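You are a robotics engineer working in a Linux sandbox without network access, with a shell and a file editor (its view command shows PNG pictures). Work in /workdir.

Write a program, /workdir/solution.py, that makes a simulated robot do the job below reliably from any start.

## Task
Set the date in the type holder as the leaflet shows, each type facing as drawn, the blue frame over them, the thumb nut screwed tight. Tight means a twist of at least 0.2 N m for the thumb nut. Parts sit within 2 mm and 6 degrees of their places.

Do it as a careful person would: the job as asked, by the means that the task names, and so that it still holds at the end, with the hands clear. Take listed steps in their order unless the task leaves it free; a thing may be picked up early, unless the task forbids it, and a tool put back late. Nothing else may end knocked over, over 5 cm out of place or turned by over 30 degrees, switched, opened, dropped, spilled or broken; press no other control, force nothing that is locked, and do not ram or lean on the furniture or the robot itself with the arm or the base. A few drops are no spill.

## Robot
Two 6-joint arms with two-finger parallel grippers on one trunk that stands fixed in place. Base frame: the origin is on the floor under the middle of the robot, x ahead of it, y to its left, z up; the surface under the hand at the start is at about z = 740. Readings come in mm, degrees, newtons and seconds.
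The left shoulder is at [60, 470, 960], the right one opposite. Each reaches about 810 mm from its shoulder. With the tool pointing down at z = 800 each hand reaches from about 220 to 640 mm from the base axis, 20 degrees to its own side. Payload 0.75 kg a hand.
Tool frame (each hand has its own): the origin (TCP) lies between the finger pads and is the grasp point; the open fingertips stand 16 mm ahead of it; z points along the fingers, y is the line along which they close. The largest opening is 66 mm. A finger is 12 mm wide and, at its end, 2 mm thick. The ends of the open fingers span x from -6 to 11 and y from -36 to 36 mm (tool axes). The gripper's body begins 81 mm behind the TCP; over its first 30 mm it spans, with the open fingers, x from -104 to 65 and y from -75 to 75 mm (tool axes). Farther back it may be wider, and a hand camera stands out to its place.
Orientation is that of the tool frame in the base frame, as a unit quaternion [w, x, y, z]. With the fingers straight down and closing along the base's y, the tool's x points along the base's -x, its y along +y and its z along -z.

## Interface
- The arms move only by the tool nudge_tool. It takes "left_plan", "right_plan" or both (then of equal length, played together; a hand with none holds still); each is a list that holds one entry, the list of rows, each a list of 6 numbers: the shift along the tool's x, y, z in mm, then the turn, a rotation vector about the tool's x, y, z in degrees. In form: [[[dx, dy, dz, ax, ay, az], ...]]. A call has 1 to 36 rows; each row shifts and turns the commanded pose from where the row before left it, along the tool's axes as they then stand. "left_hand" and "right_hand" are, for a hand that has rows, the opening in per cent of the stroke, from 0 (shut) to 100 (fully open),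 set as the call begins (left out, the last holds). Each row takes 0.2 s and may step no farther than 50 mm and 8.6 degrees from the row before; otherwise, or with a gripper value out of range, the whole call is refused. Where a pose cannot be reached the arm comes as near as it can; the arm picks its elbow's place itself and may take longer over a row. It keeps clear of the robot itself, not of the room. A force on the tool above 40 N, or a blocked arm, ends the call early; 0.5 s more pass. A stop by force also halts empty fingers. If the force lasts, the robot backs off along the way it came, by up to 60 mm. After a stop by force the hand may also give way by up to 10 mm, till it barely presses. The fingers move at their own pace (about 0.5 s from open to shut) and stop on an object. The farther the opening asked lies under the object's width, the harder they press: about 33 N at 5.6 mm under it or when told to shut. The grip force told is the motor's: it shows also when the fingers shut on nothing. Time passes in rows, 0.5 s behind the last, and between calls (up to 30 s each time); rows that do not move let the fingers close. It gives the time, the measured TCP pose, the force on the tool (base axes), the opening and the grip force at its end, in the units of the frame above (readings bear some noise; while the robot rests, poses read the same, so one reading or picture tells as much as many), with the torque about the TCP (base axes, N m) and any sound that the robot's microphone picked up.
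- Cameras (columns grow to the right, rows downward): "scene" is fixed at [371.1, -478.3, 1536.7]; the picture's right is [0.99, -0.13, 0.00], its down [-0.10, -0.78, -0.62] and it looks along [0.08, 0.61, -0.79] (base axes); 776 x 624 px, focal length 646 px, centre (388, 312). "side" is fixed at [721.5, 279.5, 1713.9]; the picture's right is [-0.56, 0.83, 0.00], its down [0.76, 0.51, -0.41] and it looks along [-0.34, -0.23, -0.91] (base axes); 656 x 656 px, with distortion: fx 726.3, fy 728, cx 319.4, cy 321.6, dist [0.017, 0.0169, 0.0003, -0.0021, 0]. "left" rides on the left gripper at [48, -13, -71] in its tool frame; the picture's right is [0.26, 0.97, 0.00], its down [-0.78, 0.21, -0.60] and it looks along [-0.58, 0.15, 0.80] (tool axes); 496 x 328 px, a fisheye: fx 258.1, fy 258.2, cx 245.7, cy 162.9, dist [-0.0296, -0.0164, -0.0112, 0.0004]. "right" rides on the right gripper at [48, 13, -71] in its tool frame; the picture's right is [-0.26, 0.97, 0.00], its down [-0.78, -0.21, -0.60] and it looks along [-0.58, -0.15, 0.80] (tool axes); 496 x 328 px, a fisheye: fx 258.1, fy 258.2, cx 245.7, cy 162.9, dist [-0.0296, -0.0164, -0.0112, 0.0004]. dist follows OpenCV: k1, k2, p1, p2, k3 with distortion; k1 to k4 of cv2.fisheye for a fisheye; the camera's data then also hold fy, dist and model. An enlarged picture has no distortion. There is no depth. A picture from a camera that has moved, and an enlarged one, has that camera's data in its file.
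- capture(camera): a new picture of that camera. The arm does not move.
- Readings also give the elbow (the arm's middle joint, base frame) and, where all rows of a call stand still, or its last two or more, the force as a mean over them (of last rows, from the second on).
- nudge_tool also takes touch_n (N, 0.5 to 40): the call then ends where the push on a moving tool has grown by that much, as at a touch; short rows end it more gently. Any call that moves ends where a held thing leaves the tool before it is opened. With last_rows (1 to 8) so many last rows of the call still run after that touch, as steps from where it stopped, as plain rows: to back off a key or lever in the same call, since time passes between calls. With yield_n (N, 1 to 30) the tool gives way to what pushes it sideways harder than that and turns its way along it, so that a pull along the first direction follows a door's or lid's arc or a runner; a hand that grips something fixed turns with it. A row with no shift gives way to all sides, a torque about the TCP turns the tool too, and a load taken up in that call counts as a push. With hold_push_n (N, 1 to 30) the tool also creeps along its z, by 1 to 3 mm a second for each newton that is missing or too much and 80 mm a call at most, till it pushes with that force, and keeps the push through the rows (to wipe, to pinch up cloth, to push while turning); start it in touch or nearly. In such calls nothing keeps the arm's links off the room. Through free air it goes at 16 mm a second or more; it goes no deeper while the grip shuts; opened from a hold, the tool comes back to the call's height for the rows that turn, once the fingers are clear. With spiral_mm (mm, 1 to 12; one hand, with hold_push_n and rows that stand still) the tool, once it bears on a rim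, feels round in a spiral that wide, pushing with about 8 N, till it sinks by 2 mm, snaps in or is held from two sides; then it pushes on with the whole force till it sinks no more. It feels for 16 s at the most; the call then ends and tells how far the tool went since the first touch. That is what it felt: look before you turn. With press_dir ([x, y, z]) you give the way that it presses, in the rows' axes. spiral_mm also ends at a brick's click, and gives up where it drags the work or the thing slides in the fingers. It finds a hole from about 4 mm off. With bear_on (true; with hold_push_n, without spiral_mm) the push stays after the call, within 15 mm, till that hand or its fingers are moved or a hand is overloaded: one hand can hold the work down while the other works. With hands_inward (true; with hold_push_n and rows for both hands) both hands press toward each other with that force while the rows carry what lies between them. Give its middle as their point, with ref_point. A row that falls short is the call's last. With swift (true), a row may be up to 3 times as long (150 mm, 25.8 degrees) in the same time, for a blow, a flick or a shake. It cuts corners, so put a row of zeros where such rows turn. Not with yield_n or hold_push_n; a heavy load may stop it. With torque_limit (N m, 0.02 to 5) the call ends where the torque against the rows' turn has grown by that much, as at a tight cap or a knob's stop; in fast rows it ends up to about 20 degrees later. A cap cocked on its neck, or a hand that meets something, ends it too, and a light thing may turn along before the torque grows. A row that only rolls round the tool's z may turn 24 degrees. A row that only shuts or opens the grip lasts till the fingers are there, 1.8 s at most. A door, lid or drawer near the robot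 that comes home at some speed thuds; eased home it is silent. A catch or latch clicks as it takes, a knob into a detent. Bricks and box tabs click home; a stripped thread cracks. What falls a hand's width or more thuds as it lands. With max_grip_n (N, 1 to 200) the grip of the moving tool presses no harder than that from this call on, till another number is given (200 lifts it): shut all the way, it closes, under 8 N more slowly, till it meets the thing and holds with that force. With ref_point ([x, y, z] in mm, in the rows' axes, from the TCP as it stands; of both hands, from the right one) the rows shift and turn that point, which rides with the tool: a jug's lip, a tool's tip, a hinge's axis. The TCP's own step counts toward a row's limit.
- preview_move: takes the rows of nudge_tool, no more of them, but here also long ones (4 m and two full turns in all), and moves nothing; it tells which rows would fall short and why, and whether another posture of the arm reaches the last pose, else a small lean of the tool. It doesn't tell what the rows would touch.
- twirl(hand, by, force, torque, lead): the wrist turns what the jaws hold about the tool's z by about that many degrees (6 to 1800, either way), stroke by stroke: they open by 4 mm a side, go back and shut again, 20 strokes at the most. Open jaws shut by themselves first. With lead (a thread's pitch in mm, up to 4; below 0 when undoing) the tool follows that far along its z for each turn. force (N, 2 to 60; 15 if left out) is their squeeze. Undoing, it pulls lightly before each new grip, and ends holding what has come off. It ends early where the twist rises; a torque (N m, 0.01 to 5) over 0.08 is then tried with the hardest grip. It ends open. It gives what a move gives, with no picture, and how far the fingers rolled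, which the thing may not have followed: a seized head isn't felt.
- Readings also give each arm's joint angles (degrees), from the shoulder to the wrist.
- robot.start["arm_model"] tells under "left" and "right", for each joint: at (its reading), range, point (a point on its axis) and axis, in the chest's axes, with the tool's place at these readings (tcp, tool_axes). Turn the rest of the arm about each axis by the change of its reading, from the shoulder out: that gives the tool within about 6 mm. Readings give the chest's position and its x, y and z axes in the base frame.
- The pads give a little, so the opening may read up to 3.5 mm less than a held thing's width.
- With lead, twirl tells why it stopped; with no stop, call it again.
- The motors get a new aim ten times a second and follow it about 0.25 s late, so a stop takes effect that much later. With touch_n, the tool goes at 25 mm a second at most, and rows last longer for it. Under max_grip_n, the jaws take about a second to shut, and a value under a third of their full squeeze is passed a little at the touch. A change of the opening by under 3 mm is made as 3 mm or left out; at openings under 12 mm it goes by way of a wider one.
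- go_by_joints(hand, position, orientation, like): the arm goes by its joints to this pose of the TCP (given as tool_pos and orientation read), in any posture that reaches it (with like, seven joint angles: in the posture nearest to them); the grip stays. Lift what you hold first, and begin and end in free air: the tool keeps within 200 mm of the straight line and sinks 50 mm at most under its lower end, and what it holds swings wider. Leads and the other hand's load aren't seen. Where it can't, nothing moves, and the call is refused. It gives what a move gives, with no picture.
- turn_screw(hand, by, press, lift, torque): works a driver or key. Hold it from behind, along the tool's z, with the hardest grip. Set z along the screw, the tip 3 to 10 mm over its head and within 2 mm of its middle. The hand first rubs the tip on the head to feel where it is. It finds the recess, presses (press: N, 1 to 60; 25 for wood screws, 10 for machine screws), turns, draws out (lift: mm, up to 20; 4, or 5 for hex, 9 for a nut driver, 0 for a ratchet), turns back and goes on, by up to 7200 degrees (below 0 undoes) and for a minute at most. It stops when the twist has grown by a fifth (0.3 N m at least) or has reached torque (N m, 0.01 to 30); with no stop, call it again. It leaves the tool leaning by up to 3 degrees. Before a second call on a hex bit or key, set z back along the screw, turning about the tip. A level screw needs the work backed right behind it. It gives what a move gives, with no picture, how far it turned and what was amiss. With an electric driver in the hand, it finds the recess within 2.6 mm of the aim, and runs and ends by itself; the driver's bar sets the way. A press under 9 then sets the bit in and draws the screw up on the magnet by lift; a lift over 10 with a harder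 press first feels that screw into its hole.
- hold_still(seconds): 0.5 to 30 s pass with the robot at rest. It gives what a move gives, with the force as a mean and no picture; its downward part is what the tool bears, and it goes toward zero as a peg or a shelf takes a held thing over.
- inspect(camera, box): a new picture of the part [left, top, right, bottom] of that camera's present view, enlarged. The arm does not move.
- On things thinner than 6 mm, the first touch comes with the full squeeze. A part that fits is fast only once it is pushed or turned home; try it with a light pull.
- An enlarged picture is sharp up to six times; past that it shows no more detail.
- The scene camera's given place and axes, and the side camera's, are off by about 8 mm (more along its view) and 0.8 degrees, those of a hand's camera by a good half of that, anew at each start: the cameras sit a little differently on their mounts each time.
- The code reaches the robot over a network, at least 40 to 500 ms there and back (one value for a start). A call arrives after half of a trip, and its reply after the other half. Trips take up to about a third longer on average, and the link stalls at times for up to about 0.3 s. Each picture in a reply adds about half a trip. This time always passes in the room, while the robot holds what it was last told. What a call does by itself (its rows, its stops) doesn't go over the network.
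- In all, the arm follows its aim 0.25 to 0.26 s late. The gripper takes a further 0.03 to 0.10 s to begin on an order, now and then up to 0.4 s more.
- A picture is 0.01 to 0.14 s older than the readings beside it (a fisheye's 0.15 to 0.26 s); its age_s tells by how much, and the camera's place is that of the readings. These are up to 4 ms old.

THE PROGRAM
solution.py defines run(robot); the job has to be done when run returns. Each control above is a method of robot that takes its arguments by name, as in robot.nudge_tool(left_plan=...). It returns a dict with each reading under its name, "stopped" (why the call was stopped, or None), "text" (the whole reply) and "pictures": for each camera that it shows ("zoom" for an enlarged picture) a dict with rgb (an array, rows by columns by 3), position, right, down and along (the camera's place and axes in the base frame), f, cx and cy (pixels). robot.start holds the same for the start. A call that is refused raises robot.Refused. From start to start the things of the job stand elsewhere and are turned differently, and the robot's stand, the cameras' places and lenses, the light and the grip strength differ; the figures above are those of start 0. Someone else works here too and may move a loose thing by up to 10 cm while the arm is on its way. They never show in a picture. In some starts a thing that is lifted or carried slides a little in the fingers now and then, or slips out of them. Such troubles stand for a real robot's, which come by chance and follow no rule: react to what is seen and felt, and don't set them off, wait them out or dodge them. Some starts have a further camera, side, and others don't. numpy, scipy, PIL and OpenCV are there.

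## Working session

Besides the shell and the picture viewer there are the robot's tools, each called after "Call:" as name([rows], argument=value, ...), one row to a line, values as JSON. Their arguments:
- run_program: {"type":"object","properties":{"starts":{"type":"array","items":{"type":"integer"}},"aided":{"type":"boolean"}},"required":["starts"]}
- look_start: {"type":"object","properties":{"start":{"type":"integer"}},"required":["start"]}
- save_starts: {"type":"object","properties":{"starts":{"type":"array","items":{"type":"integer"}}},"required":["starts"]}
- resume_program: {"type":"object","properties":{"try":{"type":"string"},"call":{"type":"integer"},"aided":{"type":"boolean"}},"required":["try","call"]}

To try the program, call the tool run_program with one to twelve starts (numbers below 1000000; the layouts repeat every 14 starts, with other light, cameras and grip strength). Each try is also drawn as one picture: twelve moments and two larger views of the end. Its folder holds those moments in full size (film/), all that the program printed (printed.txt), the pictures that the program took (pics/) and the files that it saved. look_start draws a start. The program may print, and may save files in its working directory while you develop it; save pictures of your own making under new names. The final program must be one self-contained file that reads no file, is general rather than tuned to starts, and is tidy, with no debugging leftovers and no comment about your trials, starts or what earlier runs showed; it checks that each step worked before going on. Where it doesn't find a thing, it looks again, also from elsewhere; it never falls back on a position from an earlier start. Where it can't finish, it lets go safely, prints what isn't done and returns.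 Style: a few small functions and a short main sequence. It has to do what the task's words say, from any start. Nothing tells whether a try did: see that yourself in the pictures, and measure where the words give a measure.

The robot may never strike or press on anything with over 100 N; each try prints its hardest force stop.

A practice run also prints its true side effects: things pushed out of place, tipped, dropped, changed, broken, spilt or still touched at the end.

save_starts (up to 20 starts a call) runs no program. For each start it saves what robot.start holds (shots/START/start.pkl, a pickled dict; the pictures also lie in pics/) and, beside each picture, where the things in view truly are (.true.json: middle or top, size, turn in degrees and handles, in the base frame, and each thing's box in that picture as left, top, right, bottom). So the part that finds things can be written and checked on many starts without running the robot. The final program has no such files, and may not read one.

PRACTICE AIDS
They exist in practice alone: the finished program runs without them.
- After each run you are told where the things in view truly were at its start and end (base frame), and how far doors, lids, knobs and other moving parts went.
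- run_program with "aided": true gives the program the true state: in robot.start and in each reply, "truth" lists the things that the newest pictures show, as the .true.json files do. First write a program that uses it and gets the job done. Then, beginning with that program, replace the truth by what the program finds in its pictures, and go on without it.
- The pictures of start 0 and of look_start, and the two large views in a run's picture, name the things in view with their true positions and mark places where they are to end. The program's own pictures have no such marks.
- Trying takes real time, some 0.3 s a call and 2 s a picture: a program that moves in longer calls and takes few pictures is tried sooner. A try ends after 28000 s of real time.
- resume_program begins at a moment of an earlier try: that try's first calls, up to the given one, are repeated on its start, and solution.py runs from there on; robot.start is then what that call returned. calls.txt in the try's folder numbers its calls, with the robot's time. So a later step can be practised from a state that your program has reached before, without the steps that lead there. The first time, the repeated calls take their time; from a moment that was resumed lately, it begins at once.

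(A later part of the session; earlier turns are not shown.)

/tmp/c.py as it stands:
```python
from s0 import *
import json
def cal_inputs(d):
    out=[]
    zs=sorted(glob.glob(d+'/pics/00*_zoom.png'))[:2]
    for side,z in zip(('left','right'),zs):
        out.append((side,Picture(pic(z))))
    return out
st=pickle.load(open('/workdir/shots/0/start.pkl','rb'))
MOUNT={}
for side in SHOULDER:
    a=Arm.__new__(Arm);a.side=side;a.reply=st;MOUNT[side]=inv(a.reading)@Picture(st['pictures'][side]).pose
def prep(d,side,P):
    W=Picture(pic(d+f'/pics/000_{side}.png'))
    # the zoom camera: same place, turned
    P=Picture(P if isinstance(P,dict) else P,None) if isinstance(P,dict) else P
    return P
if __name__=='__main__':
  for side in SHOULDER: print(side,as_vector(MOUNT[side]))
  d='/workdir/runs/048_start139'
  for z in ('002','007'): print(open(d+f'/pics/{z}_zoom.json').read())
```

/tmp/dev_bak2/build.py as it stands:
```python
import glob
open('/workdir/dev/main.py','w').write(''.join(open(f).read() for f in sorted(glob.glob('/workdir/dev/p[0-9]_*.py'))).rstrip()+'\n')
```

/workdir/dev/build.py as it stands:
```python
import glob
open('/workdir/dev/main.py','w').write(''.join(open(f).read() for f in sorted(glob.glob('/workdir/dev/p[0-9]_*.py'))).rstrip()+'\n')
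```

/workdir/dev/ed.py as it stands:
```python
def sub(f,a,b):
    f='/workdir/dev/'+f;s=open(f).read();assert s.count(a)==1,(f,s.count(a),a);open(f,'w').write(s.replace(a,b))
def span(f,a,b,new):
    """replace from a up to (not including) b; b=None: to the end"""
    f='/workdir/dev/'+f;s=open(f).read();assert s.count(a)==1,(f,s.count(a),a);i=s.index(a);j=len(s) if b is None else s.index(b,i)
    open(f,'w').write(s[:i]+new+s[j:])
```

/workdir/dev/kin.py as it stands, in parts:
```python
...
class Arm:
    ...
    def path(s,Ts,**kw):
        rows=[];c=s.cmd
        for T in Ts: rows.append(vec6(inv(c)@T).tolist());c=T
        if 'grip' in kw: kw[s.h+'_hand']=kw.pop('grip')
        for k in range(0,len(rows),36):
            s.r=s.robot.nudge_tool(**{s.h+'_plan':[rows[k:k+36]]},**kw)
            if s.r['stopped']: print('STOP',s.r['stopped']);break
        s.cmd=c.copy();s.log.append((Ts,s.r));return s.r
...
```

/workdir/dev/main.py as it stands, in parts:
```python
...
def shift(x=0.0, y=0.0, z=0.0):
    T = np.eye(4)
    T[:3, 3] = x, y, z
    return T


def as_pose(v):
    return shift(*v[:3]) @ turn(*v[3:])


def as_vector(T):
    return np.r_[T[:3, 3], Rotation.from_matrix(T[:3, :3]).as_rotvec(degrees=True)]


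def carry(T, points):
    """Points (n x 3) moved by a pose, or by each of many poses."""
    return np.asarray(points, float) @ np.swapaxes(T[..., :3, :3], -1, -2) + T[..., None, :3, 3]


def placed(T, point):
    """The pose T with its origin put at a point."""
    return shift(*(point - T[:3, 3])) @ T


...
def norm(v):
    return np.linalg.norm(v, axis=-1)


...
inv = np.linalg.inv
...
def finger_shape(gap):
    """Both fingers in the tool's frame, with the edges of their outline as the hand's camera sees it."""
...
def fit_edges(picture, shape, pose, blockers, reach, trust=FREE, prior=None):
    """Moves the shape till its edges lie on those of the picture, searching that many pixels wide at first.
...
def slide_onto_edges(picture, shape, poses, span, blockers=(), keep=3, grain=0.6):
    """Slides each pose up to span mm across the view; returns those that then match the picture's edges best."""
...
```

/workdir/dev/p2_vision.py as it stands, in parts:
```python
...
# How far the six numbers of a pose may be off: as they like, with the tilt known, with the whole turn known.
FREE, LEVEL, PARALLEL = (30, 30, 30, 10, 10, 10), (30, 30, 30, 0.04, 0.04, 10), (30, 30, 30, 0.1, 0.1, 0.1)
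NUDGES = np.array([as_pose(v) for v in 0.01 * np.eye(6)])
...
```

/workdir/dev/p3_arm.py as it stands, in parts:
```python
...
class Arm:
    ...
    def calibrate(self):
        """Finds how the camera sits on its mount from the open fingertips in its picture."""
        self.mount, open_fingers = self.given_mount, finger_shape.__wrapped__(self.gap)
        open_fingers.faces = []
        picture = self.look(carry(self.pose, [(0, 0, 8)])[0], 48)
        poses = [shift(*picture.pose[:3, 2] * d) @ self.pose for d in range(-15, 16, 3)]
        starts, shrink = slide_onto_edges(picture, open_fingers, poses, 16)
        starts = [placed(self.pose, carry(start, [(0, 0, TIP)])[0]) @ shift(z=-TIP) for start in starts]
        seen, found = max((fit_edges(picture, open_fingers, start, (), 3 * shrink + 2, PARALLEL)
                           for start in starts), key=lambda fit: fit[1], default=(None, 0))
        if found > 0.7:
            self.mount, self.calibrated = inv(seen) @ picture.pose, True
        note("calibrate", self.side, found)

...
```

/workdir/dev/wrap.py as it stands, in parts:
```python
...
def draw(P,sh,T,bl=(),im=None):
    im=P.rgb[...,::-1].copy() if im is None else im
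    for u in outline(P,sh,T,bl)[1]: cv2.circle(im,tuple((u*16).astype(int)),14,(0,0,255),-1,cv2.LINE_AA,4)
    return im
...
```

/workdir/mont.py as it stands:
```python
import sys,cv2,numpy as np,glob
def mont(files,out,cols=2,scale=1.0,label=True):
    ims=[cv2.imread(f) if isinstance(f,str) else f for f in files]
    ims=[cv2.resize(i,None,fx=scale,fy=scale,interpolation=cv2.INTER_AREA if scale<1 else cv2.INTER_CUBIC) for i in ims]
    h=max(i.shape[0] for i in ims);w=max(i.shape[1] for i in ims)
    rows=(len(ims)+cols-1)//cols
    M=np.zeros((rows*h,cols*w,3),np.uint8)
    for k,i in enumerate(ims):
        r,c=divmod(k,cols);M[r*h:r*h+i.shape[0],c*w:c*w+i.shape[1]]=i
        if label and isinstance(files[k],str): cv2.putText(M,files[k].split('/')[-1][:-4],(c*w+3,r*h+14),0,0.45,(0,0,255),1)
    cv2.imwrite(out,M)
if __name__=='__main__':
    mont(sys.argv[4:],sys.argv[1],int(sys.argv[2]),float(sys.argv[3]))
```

View /workdir/v/a.png

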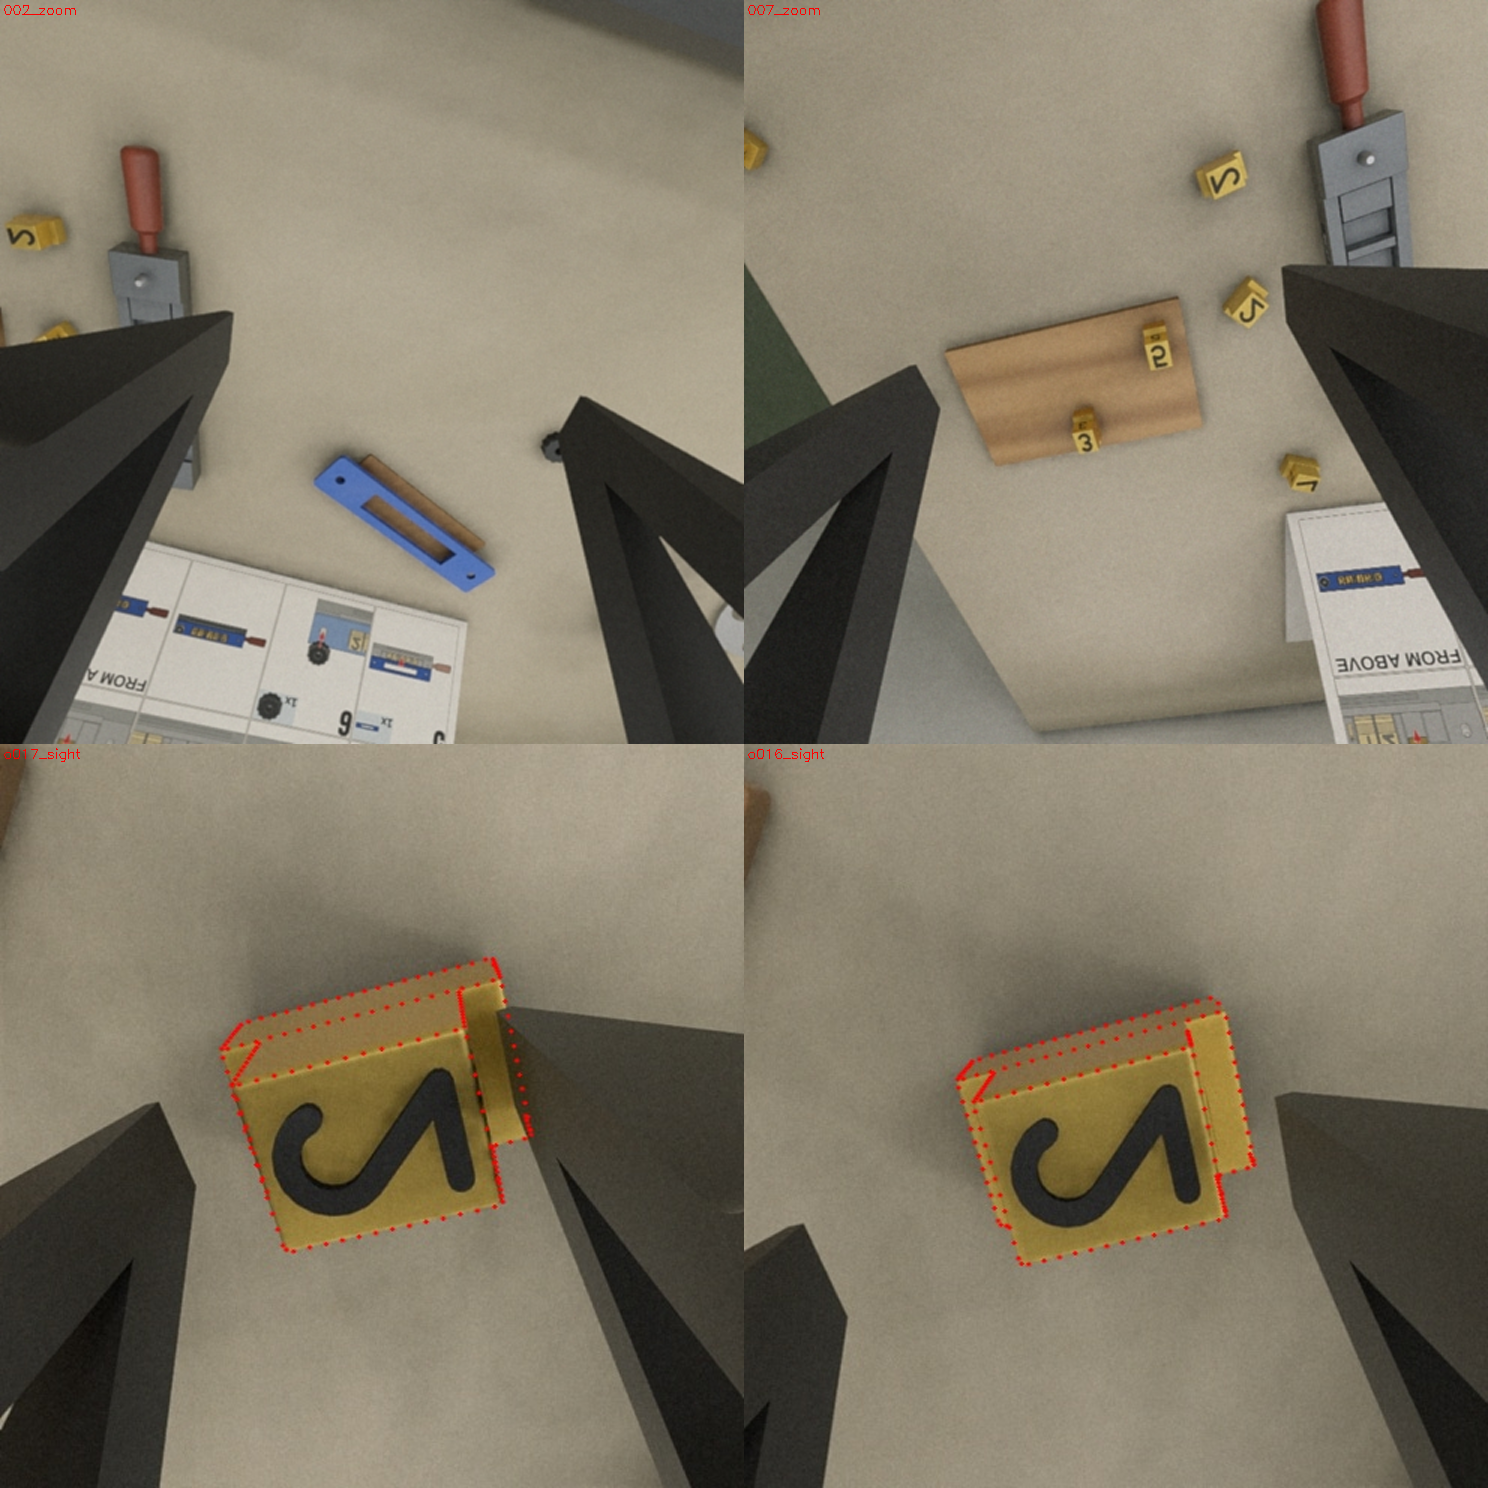

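```bash
cd /workdir/dev; cat >> /tmp/c.py <<'E'
def calib(side,P,gap=65.9,verbose=False):
    pose=P.pose@inv(MOUNT[side]);F=finger_shape.__wrapped__(gap);F.faces=[]
    poses=[shift(*P.pose[:3,2]*d)@pose for d in range(-15,16,3)]
    starts,shrink=slide_onto_edges(P,F,poses,16)
    starts=[placed(pose,carry(s,[(0,0,TIP)])[0])@shift(z=-TIP) for s in starts]
    res=[fit_edges(P,F,s,(),3*shrink+2,PARALLEL) for s in starts]
    return pose,F,res
E
cat > /tmp/c2.py <<'E'
import sys;sys.path.insert(0,'/tmp')
from c import *
ims=[]
for d in ('048_start139','048_start138','048_start141','042_start114'):
  for side,P in cal_inputs('/workdir/runs/'+d):
    pose,F,res=calib(side,P);print(d,side,P.f,[(as_vector(inv(pose)@s).round(1).tolist(),round(f,2)) for s,f in res])
    ims.append(draw(P,F,max(res,key=lambda r:r[1])[0]))
cv2.imwrite('/workdir/v/a.png',np.vstack([np.hstack(ims[:4]),np.hstack(ims[4:])]))
E
./py /tmp/c2.py; cat /workdir/runs/048_start139/pics/000_right.json /workdir/shots/13/pics/000_right.json /workdir/runs/047_start97/pics/000_right.json
```

```text
048_start139 left 357.6 [([-0.9, 6.3, 1.3, 0.1, -0.0, -0.0], np.float64(1.0)), ([-0.9, 6.3, 1.3, 0.1, -0.0, -0.0], np.float64(1.0)), ([-0.9, 6.3, 1.3, 0.1, -0.0, -0.0], np.float64(1.0))]
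048_start139 right 362.4 [([4.7, -1.7, 0.8, 0.3, -0.0, -0.4], np.float64(1.0)), ([4.7, -1.7, 0.8, 0.3, -0.0, -0.4], np.float64(1.0)), ([4.7, -1.7, 0.8, 0.3, -0.0, -0.4], np.float64(1.0))]
048_start138 left 361.5 [([5.6, -1.8, -0.5, -0.3, 0.0, 0.4], np.float64(0.87)), ([5.6, -1.8, -0.5, -0.3, 0.0, 0.4], np.float64(0.86)), ([8.2, -5.2, -9.1, 0.0, 0.0, -0.2], np.float64(0.83))]
048_start138 right 364.2 [([0.7, 0.3, 2.4, -0.1, 0.0, -0.1], np.float64(1.0)), ([0.7, 0.3, 2.4, -0.1, 0.0, -0.1], np.float64(1.0)), ([0.7, 0.3, 2.4, -0.1, 0.0, -0.1], np.float64(1.0))]
048_start141 left 360.5 [([1.2, -2.7, -6.2, -0.0, -0.0, 0.0], np.float64(0.83)), ([1.2, -2.7, -6.2, -0.0, -0.0, 0.0], np.float64(0.84)), ([1.2, -2.7, -6.2, -0.0, -0.0, 0.0], np.float64(0.84))]
048_start141 right 362.4 [([3.4, 5.4, -5.3, 0.1, 0.1, -0.2], np.float64(0.99)), ([3.4, 5.4, -5.3, 0.1, 0.1, -0.2], np.float64(0.99)), ([3.4, 5.4, -5.3, 0.1, 0.1, -0.2], np.float64(0.99))]
042_start114 left 360.5 [([0.7, -1.3, 7.0, -0.1, 0.0, 0.1], np.float64(1.0)), ([0.7, -1.3, 7.0, -0.1, 0.0, 0.1], np.float64(1.0)), ([3.5, -4.1, -0.1, -0.0, 0.0, 0.0], np.float64(0.7))]
042_start114 right 361.3 [([0.5, -3.8, 0.1, 0.2, 0.0, -0.3], np.float64(0.99)), ([0.5, -3.8, 0.1, 0.2, 0.0, -0.3], np.float64(0.99)), ([0.5, -3.8, 0.1, 0.2, 0.0, -0.3], np.float64(0.99))]
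{"position": [309.1, -205.0, 1118.2], "right": [0.2544, 0.9669, -0.017], "down": [0.7841, -0.196, 0.5888], "along": [0.5659, -0.1631, -0.8082], "f": 258.1, "cx": 245.7, "cy": 162.9, "fy": 258.2, "dist": [-0.0296, -0.0164, -0.0112, 0.0004], "model": "fisheye", "age_s": 0.197}{"position": [305.3, -211.6, 1093.4], "right": [0.253, 0.9674, -0.015], "down": [0.7832, -0.1957, 0.5901], "along": [0.5679, -0.161, -0.8072], "f": 258.1, "cx": 245.7, "cy": 162.9, "fy": 258.2, "dist": [-0.0296, -0.0164, -0.0112, 0.0004], "model": "fisheye", "age_s": 0.176}{"position": [372.5, -288.4, 1066.1], "right": [0.254, 0.9672, -0.0128], "down": [0.7868, -0.1988, 0.5845], "along": [0.5627, -0.1586, -0.8113], "f": 258.1, "cx": 245.7, "cy": 162.9, "fy": 258.2, "dist": [-0.0296, -0.0164, -0.0112, 0.0004], "model": "fisheye", "age_s": 0.19}
```

View /workdir/v/a.png

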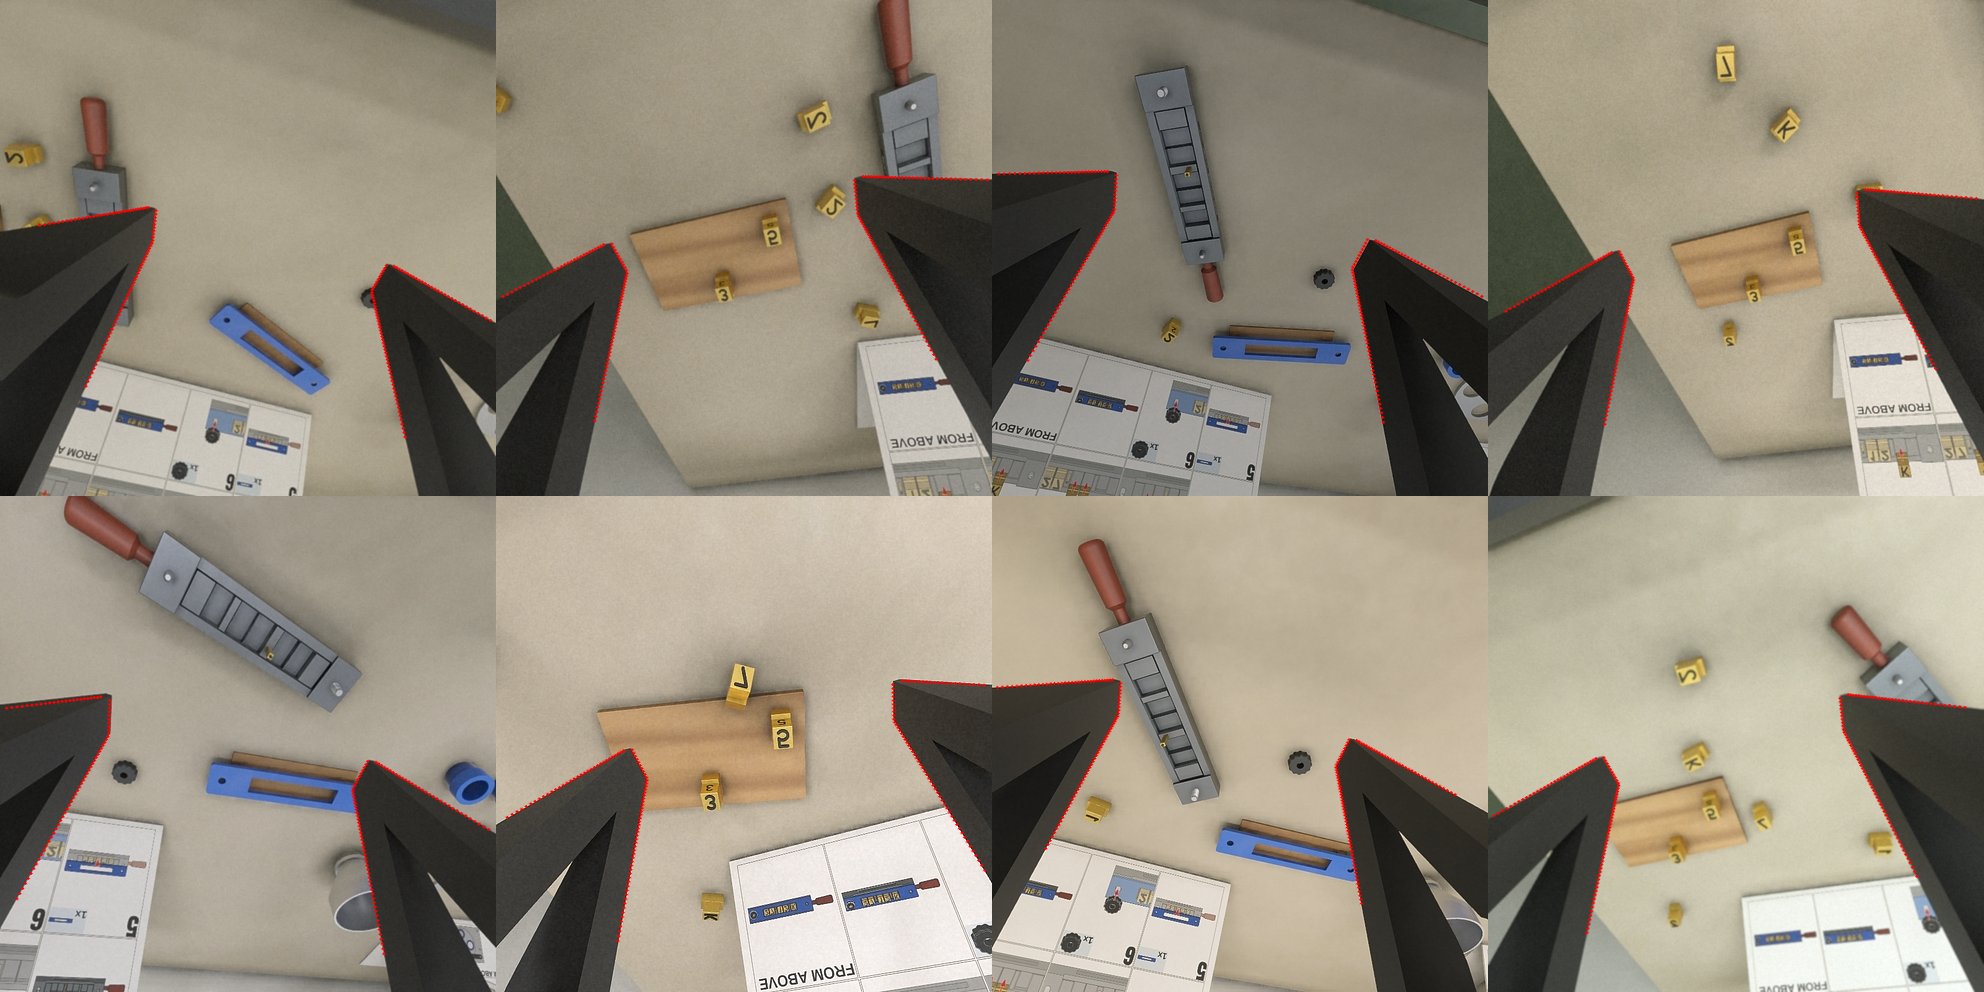

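```bash
cd /workdir/dev; cat > /tmp/c3.py <<'E'
import sys;sys.path.insert(0,'/tmp')
from c import *
def new(side,P,rot,gap=65.9,off=np.eye(4)):
    pose=P.pose@inv(MOUNT[side])@off;F=finger_shape.__wrapped__(gap);F.faces=[]
    poses=[shift(*P.pose[:3,2]*d)@pose for d in range(-16,17,2)]
    starts,shrink=slide_onto_edges(P,F,poses,16,keep=9)
    starts=[placed(pose,carry(s,[(0,0,TIP)])[0])@shift(z=-TIP) for s in starts]
    res=[fit_edges(P,F,s,(),3*shrink+2,(30,30,30,rot,rot,rot)) for s in starts]
    s,f=max(res,key=lambda r:r[1]);return as_vector(inv(pose@inv(off))@s@shift(z=16))-[0,0,16,0,0,0],f,sum(r[1]>f-.02 for r in res)
for d in sorted(glob.glob('/workdir/runs/04[0-8]*')):
  if not os.path.exists(d+'/log.txt'): continue
  for side,P in cal_inputs(d):
    if abs(P.f-360)>12: continue
    pose,F,res=calib(side,P);s,f=max(res,key=lambda r:r[1]);v=as_vector(inv(pose)@s@shift(z=16))-[0,0,16,0,0,0]
    a=new(side,P,.1);b=new(side,P,.4)
    if min(f,a[1],b[1])<.97 or norm((v-a[0])[:3])>.7 or norm((v-b[0])[:3])>.7 or min(a[2],b[2])<3: print(d[-12:],side,v[:3],'%.2f'%f,'|',a[0][:3],'%.2f'%a[1],a[2],'|',b[0],'%.2f'%b[1],b[2],flush=True)
E
./py /tmp/c3.py
```

```text
/041_start69 left [ 4.9 -2.5 -2.9] 0.85 | [ 4.9 -2.5 -2.9] 0.84 6 | [ 5.1 -2.3 -2.7 -0.3  0.2  0.7] 0.99 6
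/043_start73 left [ 4.9  3.6 -5.6] 0.88 | [ 4.9  3.6 -5.6] 0.88 5 | [ 5.1  3.8 -6.2 -0.2  0.5  0.6] 0.99 5
048_start138 left [ 5.6 -1.7 -0.5] 0.87 | [ 5.6 -1.7 -0.5] 0.87 5 | [ 5.8 -1.5 -0.9 -0.5  0.3  0.6] 1.00 5
048_start141 left [ 1.2 -2.7 -6.2] 0.84 | [ 1.2 -2.7 -6.2] 0.84 6 | [ 1.4 -2.4 -5.7  0.2 -0.1  0.8] 1.00 6
```

```bash
cd /workdir/dev; sed -i '/^for d in sorted/,$d' /tmp/c3.py; cat >> /tmp/c3.py <<'E'
rng=np.random.default_rng(int(sys.argv[1]));bad=[0,0];n=0;fs=[]
def old(side,P,off):
    pose=P.pose@inv(MOUNT[side])@off;F=finger_shape.__wrapped__(65.9);F.faces=[]
    starts,shrink=slide_onto_edges(P,F,[shift(*P.pose[:3,2]*d)@pose for d in range(-15,16,3)],16)
    starts=[placed(pose,carry(s,[(0,0,TIP)])[0])@shift(z=-TIP) for s in starts]
    s,f=max([fit_edges(P,F,s,(),3*shrink+2,PARALLEL) for s in starts],key=lambda r:r[1]);return as_vector(inv(pose@inv(off))@s@shift(z=16))-[0,0,16,0,0,0],f
for d in sorted(glob.glob('/workdir/runs/04[0-8]*'))[int(sys.argv[1])::2]:
  if not os.path.exists(d+'/log.txt'): continue
  for side,P in cal_inputs(d):
    if abs(P.f-360)>12: continue
    ref=new(side,P,.3)
    for k in range(3):
        off=as_pose(np.r_[rng.normal(0,2,3),rng.normal(0,.15,3)]);n+=1
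        for i,a in enumerate((old(side,P,off),new(side,P,.3,off=off))):
            if i: fs.append(a[1])
            if norm((a[0]-ref[0])[:3])>1: bad[i]+=1;print(d[-12:],side,i,ref[0][:3],a[0][:3],'%.2f'%a[1],flush=True)
print(n,bad,np.sort(fs)[:8].round(3).tolist())
E
./py /tmp/c3.py 0 & ./py /tmp/c3.py 1; wait
```

```text
048_start138 left 0 [ 5.7 -1.5 -0.9] [ 5.6 -1.8  0.1] 0.75
048_start138 left 0 [ 5.7 -1.5 -0.9] [ 8.2 -5.3 -9. ] 0.86
120 [2, 0] [0.983, 0.988, 0.988, 0.988, 0.988, 0.988, 0.988, 0.988]
126 [0, 0] [0.988, 0.988, 0.988, 0.988, 0.988, 0.988, 0.988, 0.988]
```

```bash
cd /workdir/dev; grep -n PARALLEL p*.py; cat > /tmp/e.py <<'E'
from ed import *
sub('p2_vision.py','(30, 30, 30, 0.1, 0.1, 0.1)','(30, 30, 30, 0.3, 0.3, 0.3)')
sub('p3_arm.py','for d in range(-15, 16, 3)]\n        starts, shrink = slide_onto_edges(picture, open_fingers, poses, 16)','for d in range(-16, 17, 2)]\n        starts, shrink = slide_onto_edges(picture, open_fingers, poses, 16, keep=9)')
sub('p3_arm.py','inv(seen) @ picture.pose, True','inv(seen) @ picture.pose, found > 0.96')
E
./py /tmp/e.py; python3 build.py; cd ..; for s in 130 132 134 137 138; do echo == $s; grep -B7 -A6 "FAILED" runs/048_start$s/log.txt | grep -v examine | cut -c1-190; done
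```

```text
p2_vision.py:85:FREE, LEVEL, PARALLEL = (30, 30, 30, 10, 10, 10), (30, 30, 30, 0.04, 0.04, 10), (30, 30, 30, 0.1, 0.1, 0.1)
p3_arm.py:242:        seen, found = max((fit_edges(picture, open_fingers, start, (), 3 * shrink + 2, PARALLEL)
== 130
[156] sight 52 right shape 0.88 gap 19.10 in tool [ 0.3  1.1 57.7] moved [ 0.5  0.8 -0.2  0.   0.   0.3]
[156] hover 14 [-0.  -1.  -0.4 -0.3  0.1 -0.4]
[160] press 7.72 [-0.5  0.6  7.7  0.1  0.2 -0.2]
[161] press 2.12 [-0.6  0.7  2.1  0.1  0.2 -0.2]
[162] press 2.02 [-0.7  0.9  2.   0.1  0.2 -0.2]
[166] sight 53 right shape 0.75 gap 28.10 in tool [-1.  -0.5 73.8] moved [-0.5 -0.3  0.4 -0.  -0.  -0.2]
[166] sight 54 right TYPE 0.85 gap 28.10 in tool [ 4.2 -0.3 55.6] moved [-0.5  3.5  6.3  0.9  3.   0.3]
[166] FAILED the part does not sit in its seat
== 132
[142] sight 46 left shape 0.85 gap 28.10 in tool [-25.1   1.8  76. ] moved [-0.1  0.5  0.7 -0.  -0.   0.1]
[142] sight 47 left TYPE 0.83 gap 28.10 in tool [ 1.4  1.5 62.9] moved [-0.5 -0.3  1.3 -0.  -0.1  0.3]
[142] DONE 2
[146] MOVE 2 fit TYPE 1 [417.5  44.8 754.5] left 18.61 0.00 19.30 [-1.1  0.  12.   0.   0.   0. ]
[149] sight 49 left TYPE 0.97 gap 42.10 in tool [ -1.8  -1.4 102.1] moved [-0.1 -3.8  0.3 -0.  -0.   1.8]
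[151] sight 50 left TYPE 0.02 gap 42.10 in tool [ 1.1  0.9 52.2] moved [-0.7  0.8  7.2  0.   0.  -1.4]
[151] FAILED a part is not where it was
== 134
[209] grip 15.50 15.40 [-0.1 -0.4  0.8  0.2 -0.2  0.2]
[213] load 65 right TYPE 0.86 gap 15.50 in tool [-3.4  0.4 26.4]
[215] set down 7 1.51
[222] MOVE 3 fit TYPE 2 [449.8  40.7 754.5] left 19.05 0.00 19.30 [-19.6   0.   12.    0.    0.    0. ]
[225] sight 67 left TYPE 0.92 gap 42.30 in tool [ -2.9   0.2 102.2] moved [ 1.  -2.4  0.6 -0.  -0.  -0.8]
[227] sight 68 left TYPE 0.00 gap 42.30 in tool [-1.3 -0.4 59.2] moved [-0. -0.  0.  0.  0. -0.]
[227] FAILED a part is not where it was
== 137
[58] sight 20 left shape 1.00 gap 65.90 in tool [-32.7   1.3 136.2]
[58] BEARING left 1.00 23.90 0.00 112.18 [-2.4 24.7  1. ] [ 1.6  3.7 -0.6]
[63] sight 21 right shape 0.95 gap 65.90 in tool [-19.6  -2.5 122.9]
[63] BEARING right 0.95 53.15 40.00 112.18 [-3.5 14.1 -3.1] [ 1.4  0.9 -1.5]
[66] MOVE 0 set_down TYPE 2 [ 472.9 -395.   754.5] right 13.24 0.00 19.30 [330. -20. 740.   0.   0. 100.]
[69] sight 22 right TYPE 0.97 gap 42.10 in tool [  9.9  -4.8 103.6] moved [-5.6  8.4 -4.2  1.1  1.6  1.1]
[71] sight 23 right TYPE 0.01 gap 42.10 in tool [ 0.3  9.3 57.7] moved [ 9.8 -1.2  0.6 -1.1 -1.6  0.1]
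[71] FAILED a part is not where it was
--
[163] MOVE 0 fit TYPE 2 [437.7  57.1 754.5] left 1.20 0.00 19.30 [44.5  0.  12.   0.   0.   0. ]
[166] sight 55 left TYPE 0.92 gap 41.90 in tool [ -0.3  12.  103.9] moved [10.2  1.9 -2.  -0.   0.  -0.3]
[168] sight 56 left TYPE 0.89 gap 41.90 in tool [ 1.9  1.5 55.3] moved [ 0.7  0.6  1.5  0.   0.  -0. ]
[174] sight 57 left TYPE 0.92 gap 34.00 in tool [ 0.4 -0.1 37. ] moved [ 0.   0.9  1.1 -1.2  0.8 -0.1]
[176] grip 19.20 19.30 [ 0.8  0.1 -0.3 -0.   0.2  0.2]
[177] REPLY nudge_tool stopped in row 8 (left hand): the held thing left the tool; the commanded pose is now the measured one
[177] FAILED the left arm was stopped: stopped in row 8 (left hand): the held thing left the tool; the commanded pose is now the measured one
== 138
[351] hover 8 [ 1.8  3.3 15.3 -0.6 -0.2  0.8]
[357] load 118 left NUT 0.78 gap 25.00 in tool [0.9 0.1 7.2]
[357] SLID [-0.  -0.4 -7.6 -1.9  6.8 -1.1]
[357] sight 119 left shape 0.75 gap 25.00 in tool [-59.5 -66.6  68.9] moved [0.7 0.2 0.6 0.  0.  0.1]
[357] hover 8 [ 3.7  2.1 15.7  1.5 -7.6  0.7]
[363] load 120 left NUT 0.89 gap 25.00 in tool [-0.6  0.2  8.3]
[363] sight 121 left shape 0.58 gap 25.00 in tool [-55.7 -65.5  81.3] moved [ 4.5 -1.5 -2.3  0.   0.  -2.8]
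[363] FAILED a part is not where it was
[370] load 122 left NUT 0.79 gap 25.00 in tool [-0.5  0.1  8.2]
[372] set down 7 7.08
```

```bash
cd /workdir; sed -n '/MOVE 6 fit/,/^\[4[0-9][0-9]\] MOVE/p' runs/048_start138/log.txt | grep -v examine | cut -c1-170 | head -60; sed -n '/^\[166\] FAILED/,/^\[200\]/p' runs/048_start130/log.txt | cut -c1-150 | head -24; cd runs/048_start138; python3 ../../mont.py ../../v/a.png 4 0.9 o11[2-9]*.jpg o12[0-3]*.jpg ../048_start130/o05[1-4]*.jpg
```

```text
[313] MOVE 6 fit NUT None [462.7 222.  746. ] left 24.31 0.00 27 [88.   0.  37.7  0.   0.  30. ]
[316] sight 105 left NUT 0.85 gap 50.20 in tool [ 7.3 -1.5 88.8] moved [ 2.2  3.5  2.3  0.   0.  -0.4]
[318] sight 106 left NUT 0.71 gap 50.20 in tool [ 1.4 -1.5 48.9] moved [-0.2 -0.1 -0.1  0.  -0.   0.1]
[322] sight 107 left NUT 0.81 gap 42.30 in tool [ 1.4  0.6 22. ] moved [-0.2  0.3 -0.2  0.   0.  -0. ]
[324] grip 25.70 27 [ 0.   1.8 -0.4 -0.5  0.1  0.2]
[328] load 108 left NUT 0.90 gap 25.70 in tool [ 0.9  0.1 20.5]
[328] sight 109 left shape 0.83 gap 25.70 in tool [-46.3 -76.7 100.4] moved [ 0.8  1.7 -3.6  0.   0.  -0.5]
[331] load 110 left NUT 0.88 gap 25.70 in tool [ 1.   0.1 20.3]
[331] sight 111 left shape 0.77 gap 25.70 in tool [-46.8 -75.3  92.8] moved [-0.3  1.3 -4.9 -0.  -0.   0.2]
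[331] hover 30 [ 1.5  0.2  4.7  0.1 -0.1  0.1]
[339] load 112 left NUT 0.91 gap 25.20 in tool [ 1.7  0.1 20.3]
[339] SLID [ 0.7 -0.  -0.  -0.  -0.  -4.3]
[339] sight 113 left shape 0.90 gap 25.20 in tool [-47.  -72.4  80.1] moved [ -1.3   1.3 -13.2  -0.   -0.   -0.1]
[339] hover 8 [ 0.7  3.2 14.4 -0.1 -0.2  4.3]
[345] load 114 left NUT 0.86 gap 25.00 in tool [ 1.4  0.1 19.7]
[345] sight 115 left shape 0.87 gap 25.00 in tool [-54.8 -67.4  83.5] moved [ 0.8  0.4 -4.  -0.   0.   0.1]
[345] hover 8 [ 2.   3.7 17.9  1.2 -0.5  0.8]
[351] load 116 left NUT 0.89 gap 25.40 in tool [ 0.2  0.3 14.8]
[351] SLID [-1.1  0.  -4.9 -1.6 -1.3 -0.9]
[351] sight 117 left shape 0.87 gap 25.40 in tool [-57.  -66.6  75.7] moved [ 0.6  0.   2.7  0.  -0.   0.1]
[351] hover 8 [ 1.8  3.3 15.3 -0.6 -0.2  0.8]
[357] load 118 left NUT 0.78 gap 25.00 in tool [0.9 0.1 7.2]
[357] SLID [-0.  -0.4 -7.6 -1.9  6.8 -1.1]
[357] sight 119 left shape 0.75 gap 25.00 in tool [-59.5 -66.6  68.9] moved [0.7 0.2 0.6 0.  0.  0.1]
[357] hover 8 [ 3.7  2.1 15.7  1.5 -7.6  0.7]
[363] load 120 left NUT 0.89 gap 25.00 in tool [-0.6  0.2  8.3]
[363] sight 121 left shape 0.58 gap 25.00 in tool [-55.7 -65.5  81.3] moved [ 4.5 -1.5 -2.3  0.   0.  -2.8]
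[363] FAILED a part is not where it was
[370] load 122 left NUT 0.79 gap 25.00 in tool [-0.5  0.1  8.2]
[372] set down 7 7.08
[388] sight 131 left shape 0.88 gap 66.10 in tool [-27.8   3.5 130.2]
[388] BEARING left 0.88 27.09 0.00 112.18 [-16.    6.    1.1] [-0.6  1.  -1.6]
[393] LOOK left [448.5 234.6 856.   46.6 173.9  -0. ]
[396] MOVE 6 fit NUT None [469.3 226.2 746. ] left 23.75 0.00 27 [  88.     0.    37.7   -0.    -0.  -150. ]
[399] sight 134 left NUT 0.86 gap 50.00 in tool [ 0.   0.2 85.7] moved [-0.6  0.7  2.8  0.   0.  -0.1]
[401] sight 135 left NUT 0.64 gap 50.00 in tool [-0.3 -1.1 47. ] moved [ 0.7 -0.3 -0.2  0.   0.   0.2]
[406] sight 136 left NUT 0.72 gap 41.90 in tool [-0.9 -1.1 22. ] moved [ 0.3 -0.2 -0.6 -0.   0.  -0.5]
[409] grip 26.10 27 [ 0.2  0.1  0.6 -0.2 -0.1 -0.1]
[412] load 137 left NUT 0.84 gap 26.10 in tool [ 1.   0.1 19. ]
[412] sight 138 left shape 0.90 gap 26.10 in tool [-86.9   0.6  95.7] moved [ 0.5 -0.9 -0.3 -0.   0.  -0.1]
[415] load 139 left NUT 0.88 gap 26.10 in tool [ 1.2  0.1 18.8]
[415] sight 140 left shape 0.90 gap 26.10 in tool [-87.6  -0.5  85.9] moved [ 0.1  0.6  0.  -0.   0.   0.2]
[415] hover 30 [-0.5  0.6 -0.6  0.5 -0.2  0.2]
[419] load 141 left NUT 0.83 gap 26.10 in tool [ 1.2  0.  18.8]
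[419] sight 142 left shape 0.89 gap 26.10 in tool [-86.8   0.1  64.6] moved [ 0.5 -0.4  0.  -0.   0.  -0.2]
[419] hover 8 [-0.1 -0.1  0.1  0.  -0.  -0. ]
[420] press 1.45 [-0.1  0.1  1.5 -0.   0.   0.1]
[421] press 1.45 [-0.   0.1  1.5 -0.   0.  -0.3]
[430] sight 143 left shape 0.87 gap 41.00 in tool [-86.1   2.8 129.7] moved [-1.  -0.3  0.2  0.  -0.   0.1]
[432] sight 144 left shape 0.88 gap 41.00 in tool [-88.2  -1.1  79.5] moved [ 1.   0.2 -0.3 -0.   0.  -0. ]
[434] sight 145 left NUT 0.74 gap 41.00 in tool [ 0.9  0.1 39.5] moved [-1.   0.2  1.   0.   0.  14.6]
[441] stroke 8.79 False 27.00 155.67 [303.1 -12.6 795.4] [0.9, -2.4, -0.2]
[446] sight 146 left NUT 0.76 gap 41.00 in tool [-1.5  0.6 18.7] moved [-0.2  1.5 -1.5 -0.   0.  13. ]
[449] stroke 7.27 False 25.00 142.87 [302.4 -11.9 794. ] [-0.6, 0.2, 0.0]
[454] sight 147 left NUT 0.63 gap 41.00 in tool [ 0.1 -1.2 19.6] moved [ -0.3   1.   -0.9  -0.    0.  -12. ]
[458] stroke 6.41 False 25.00 154.56 [302.7 -11.7 794.6] [-0.2, -0.7, 4.8]
[463] sight 148 left NUT 0.72 gap 41.00 in tool [-0.2 -0.9 20.5] moved [  0.1  -0.4  -1.2  -0.    0.  -11.2]
[470] stroke 5.25 False 25.00 136.37 [301.3 -10.6 793.5] [1.2, -4.2, 3.3]
[474] sight 149 left NUT 0.72 gap 41.00 in tool [ 0.4 -1.6 20.4] moved [-0.8  1.5 -0.7 -0.   0.   5.9]
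[480] stroke 4.52 False 27.00 129.96 [299.3  -6.3 792.7] [1.3, -3.0, -0.3]
[166] FAILED the part does not sit in its seat
[170] examine 55 LEAFLET 1.00 None [763.7  50.  724.2   0.8  -0.4 -80.9]
[171] examine 56 shape 0.98 None [318.4   4.4 723.9   0.1  -0.5 -68.9]
[172] examine 57 FRAME 0.92 None [472.9 242.8 743.1   0.7  -0.  122. ]
[173] examine 58 BOARD 0.74 None [ 494.7 -250.8  751.5   -0.8    0.2   90.4]
[174] examine 59 TYPE 1.29 3 [ 531.8 -239.2  731.9   -0.6   -0.7  -89.6]
[175] examine 60 TYPE 1.30 5 [ 472.2 -170.4  731.7   -0.8   -0.6  -89.5]
[176] examine 61 TYPE 1.28 2 [ 411.9  -96.5  722.9   -0.8   -0.5 -110.8]
[177] examine 62 TYPE 1.19 K [ 311.3 -244.8  718.9   -1.7    0.1    9.7]
[178] examine 63 TYPE 1.14 1 [317.4   3.8 737.5  -0.4   0.1 -69.3]
[179] examine 64 NUT 0.93 None [594.5  88.5 730.7  -0.5  -0.4  -5.1]
[182] sight 65 right shape 0.92 gap 66.00 in tool [-23.9  -2.9 123.7]
[182] BEARING right 0.92 26.67 0.00 112.18 [-8.4 -8.3  5.4] [ 1.2  3.9 -3.3]
[186] LOOK left [298.1  -9.8 865.2 -46.6 173.9   0. ]
[188] examine 66 TYPE 0.99 1 [317.   -7.1 751.7  -1.8  -1.4 -69.6]
[189] DONE 3
[191] examine 67 shape 0.98 None [318.4   4.8 723.4   0.2  -0.5 -68.9]
[191] MOVE 3 fit TYPE 2 [ 408.1 -107.9  754.5] right 32.53 0.00 19.30 [-19.6   0.   12.    0.    0.    0. ]
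[194] sight 68 right TYPE 0.97 gap 42.10 in tool [ 3.1 -5.4 98.7] moved [ 0.7 -4.2  1.2 -2.   1.3 -0.3]
[196] sight 69 right TYPE 0.92 gap 42.10 in tool [-2.  -2.1 57.1] moved [0.9 1.1 0.7 0.3 1.1 0.4]
[200] sight 70 right TYPE 0.93 gap 34.00 in tool [ 1.1  0.4 37.4] moved [ 0.8  0.3  0.1  0.1 -0.   0.2]
```

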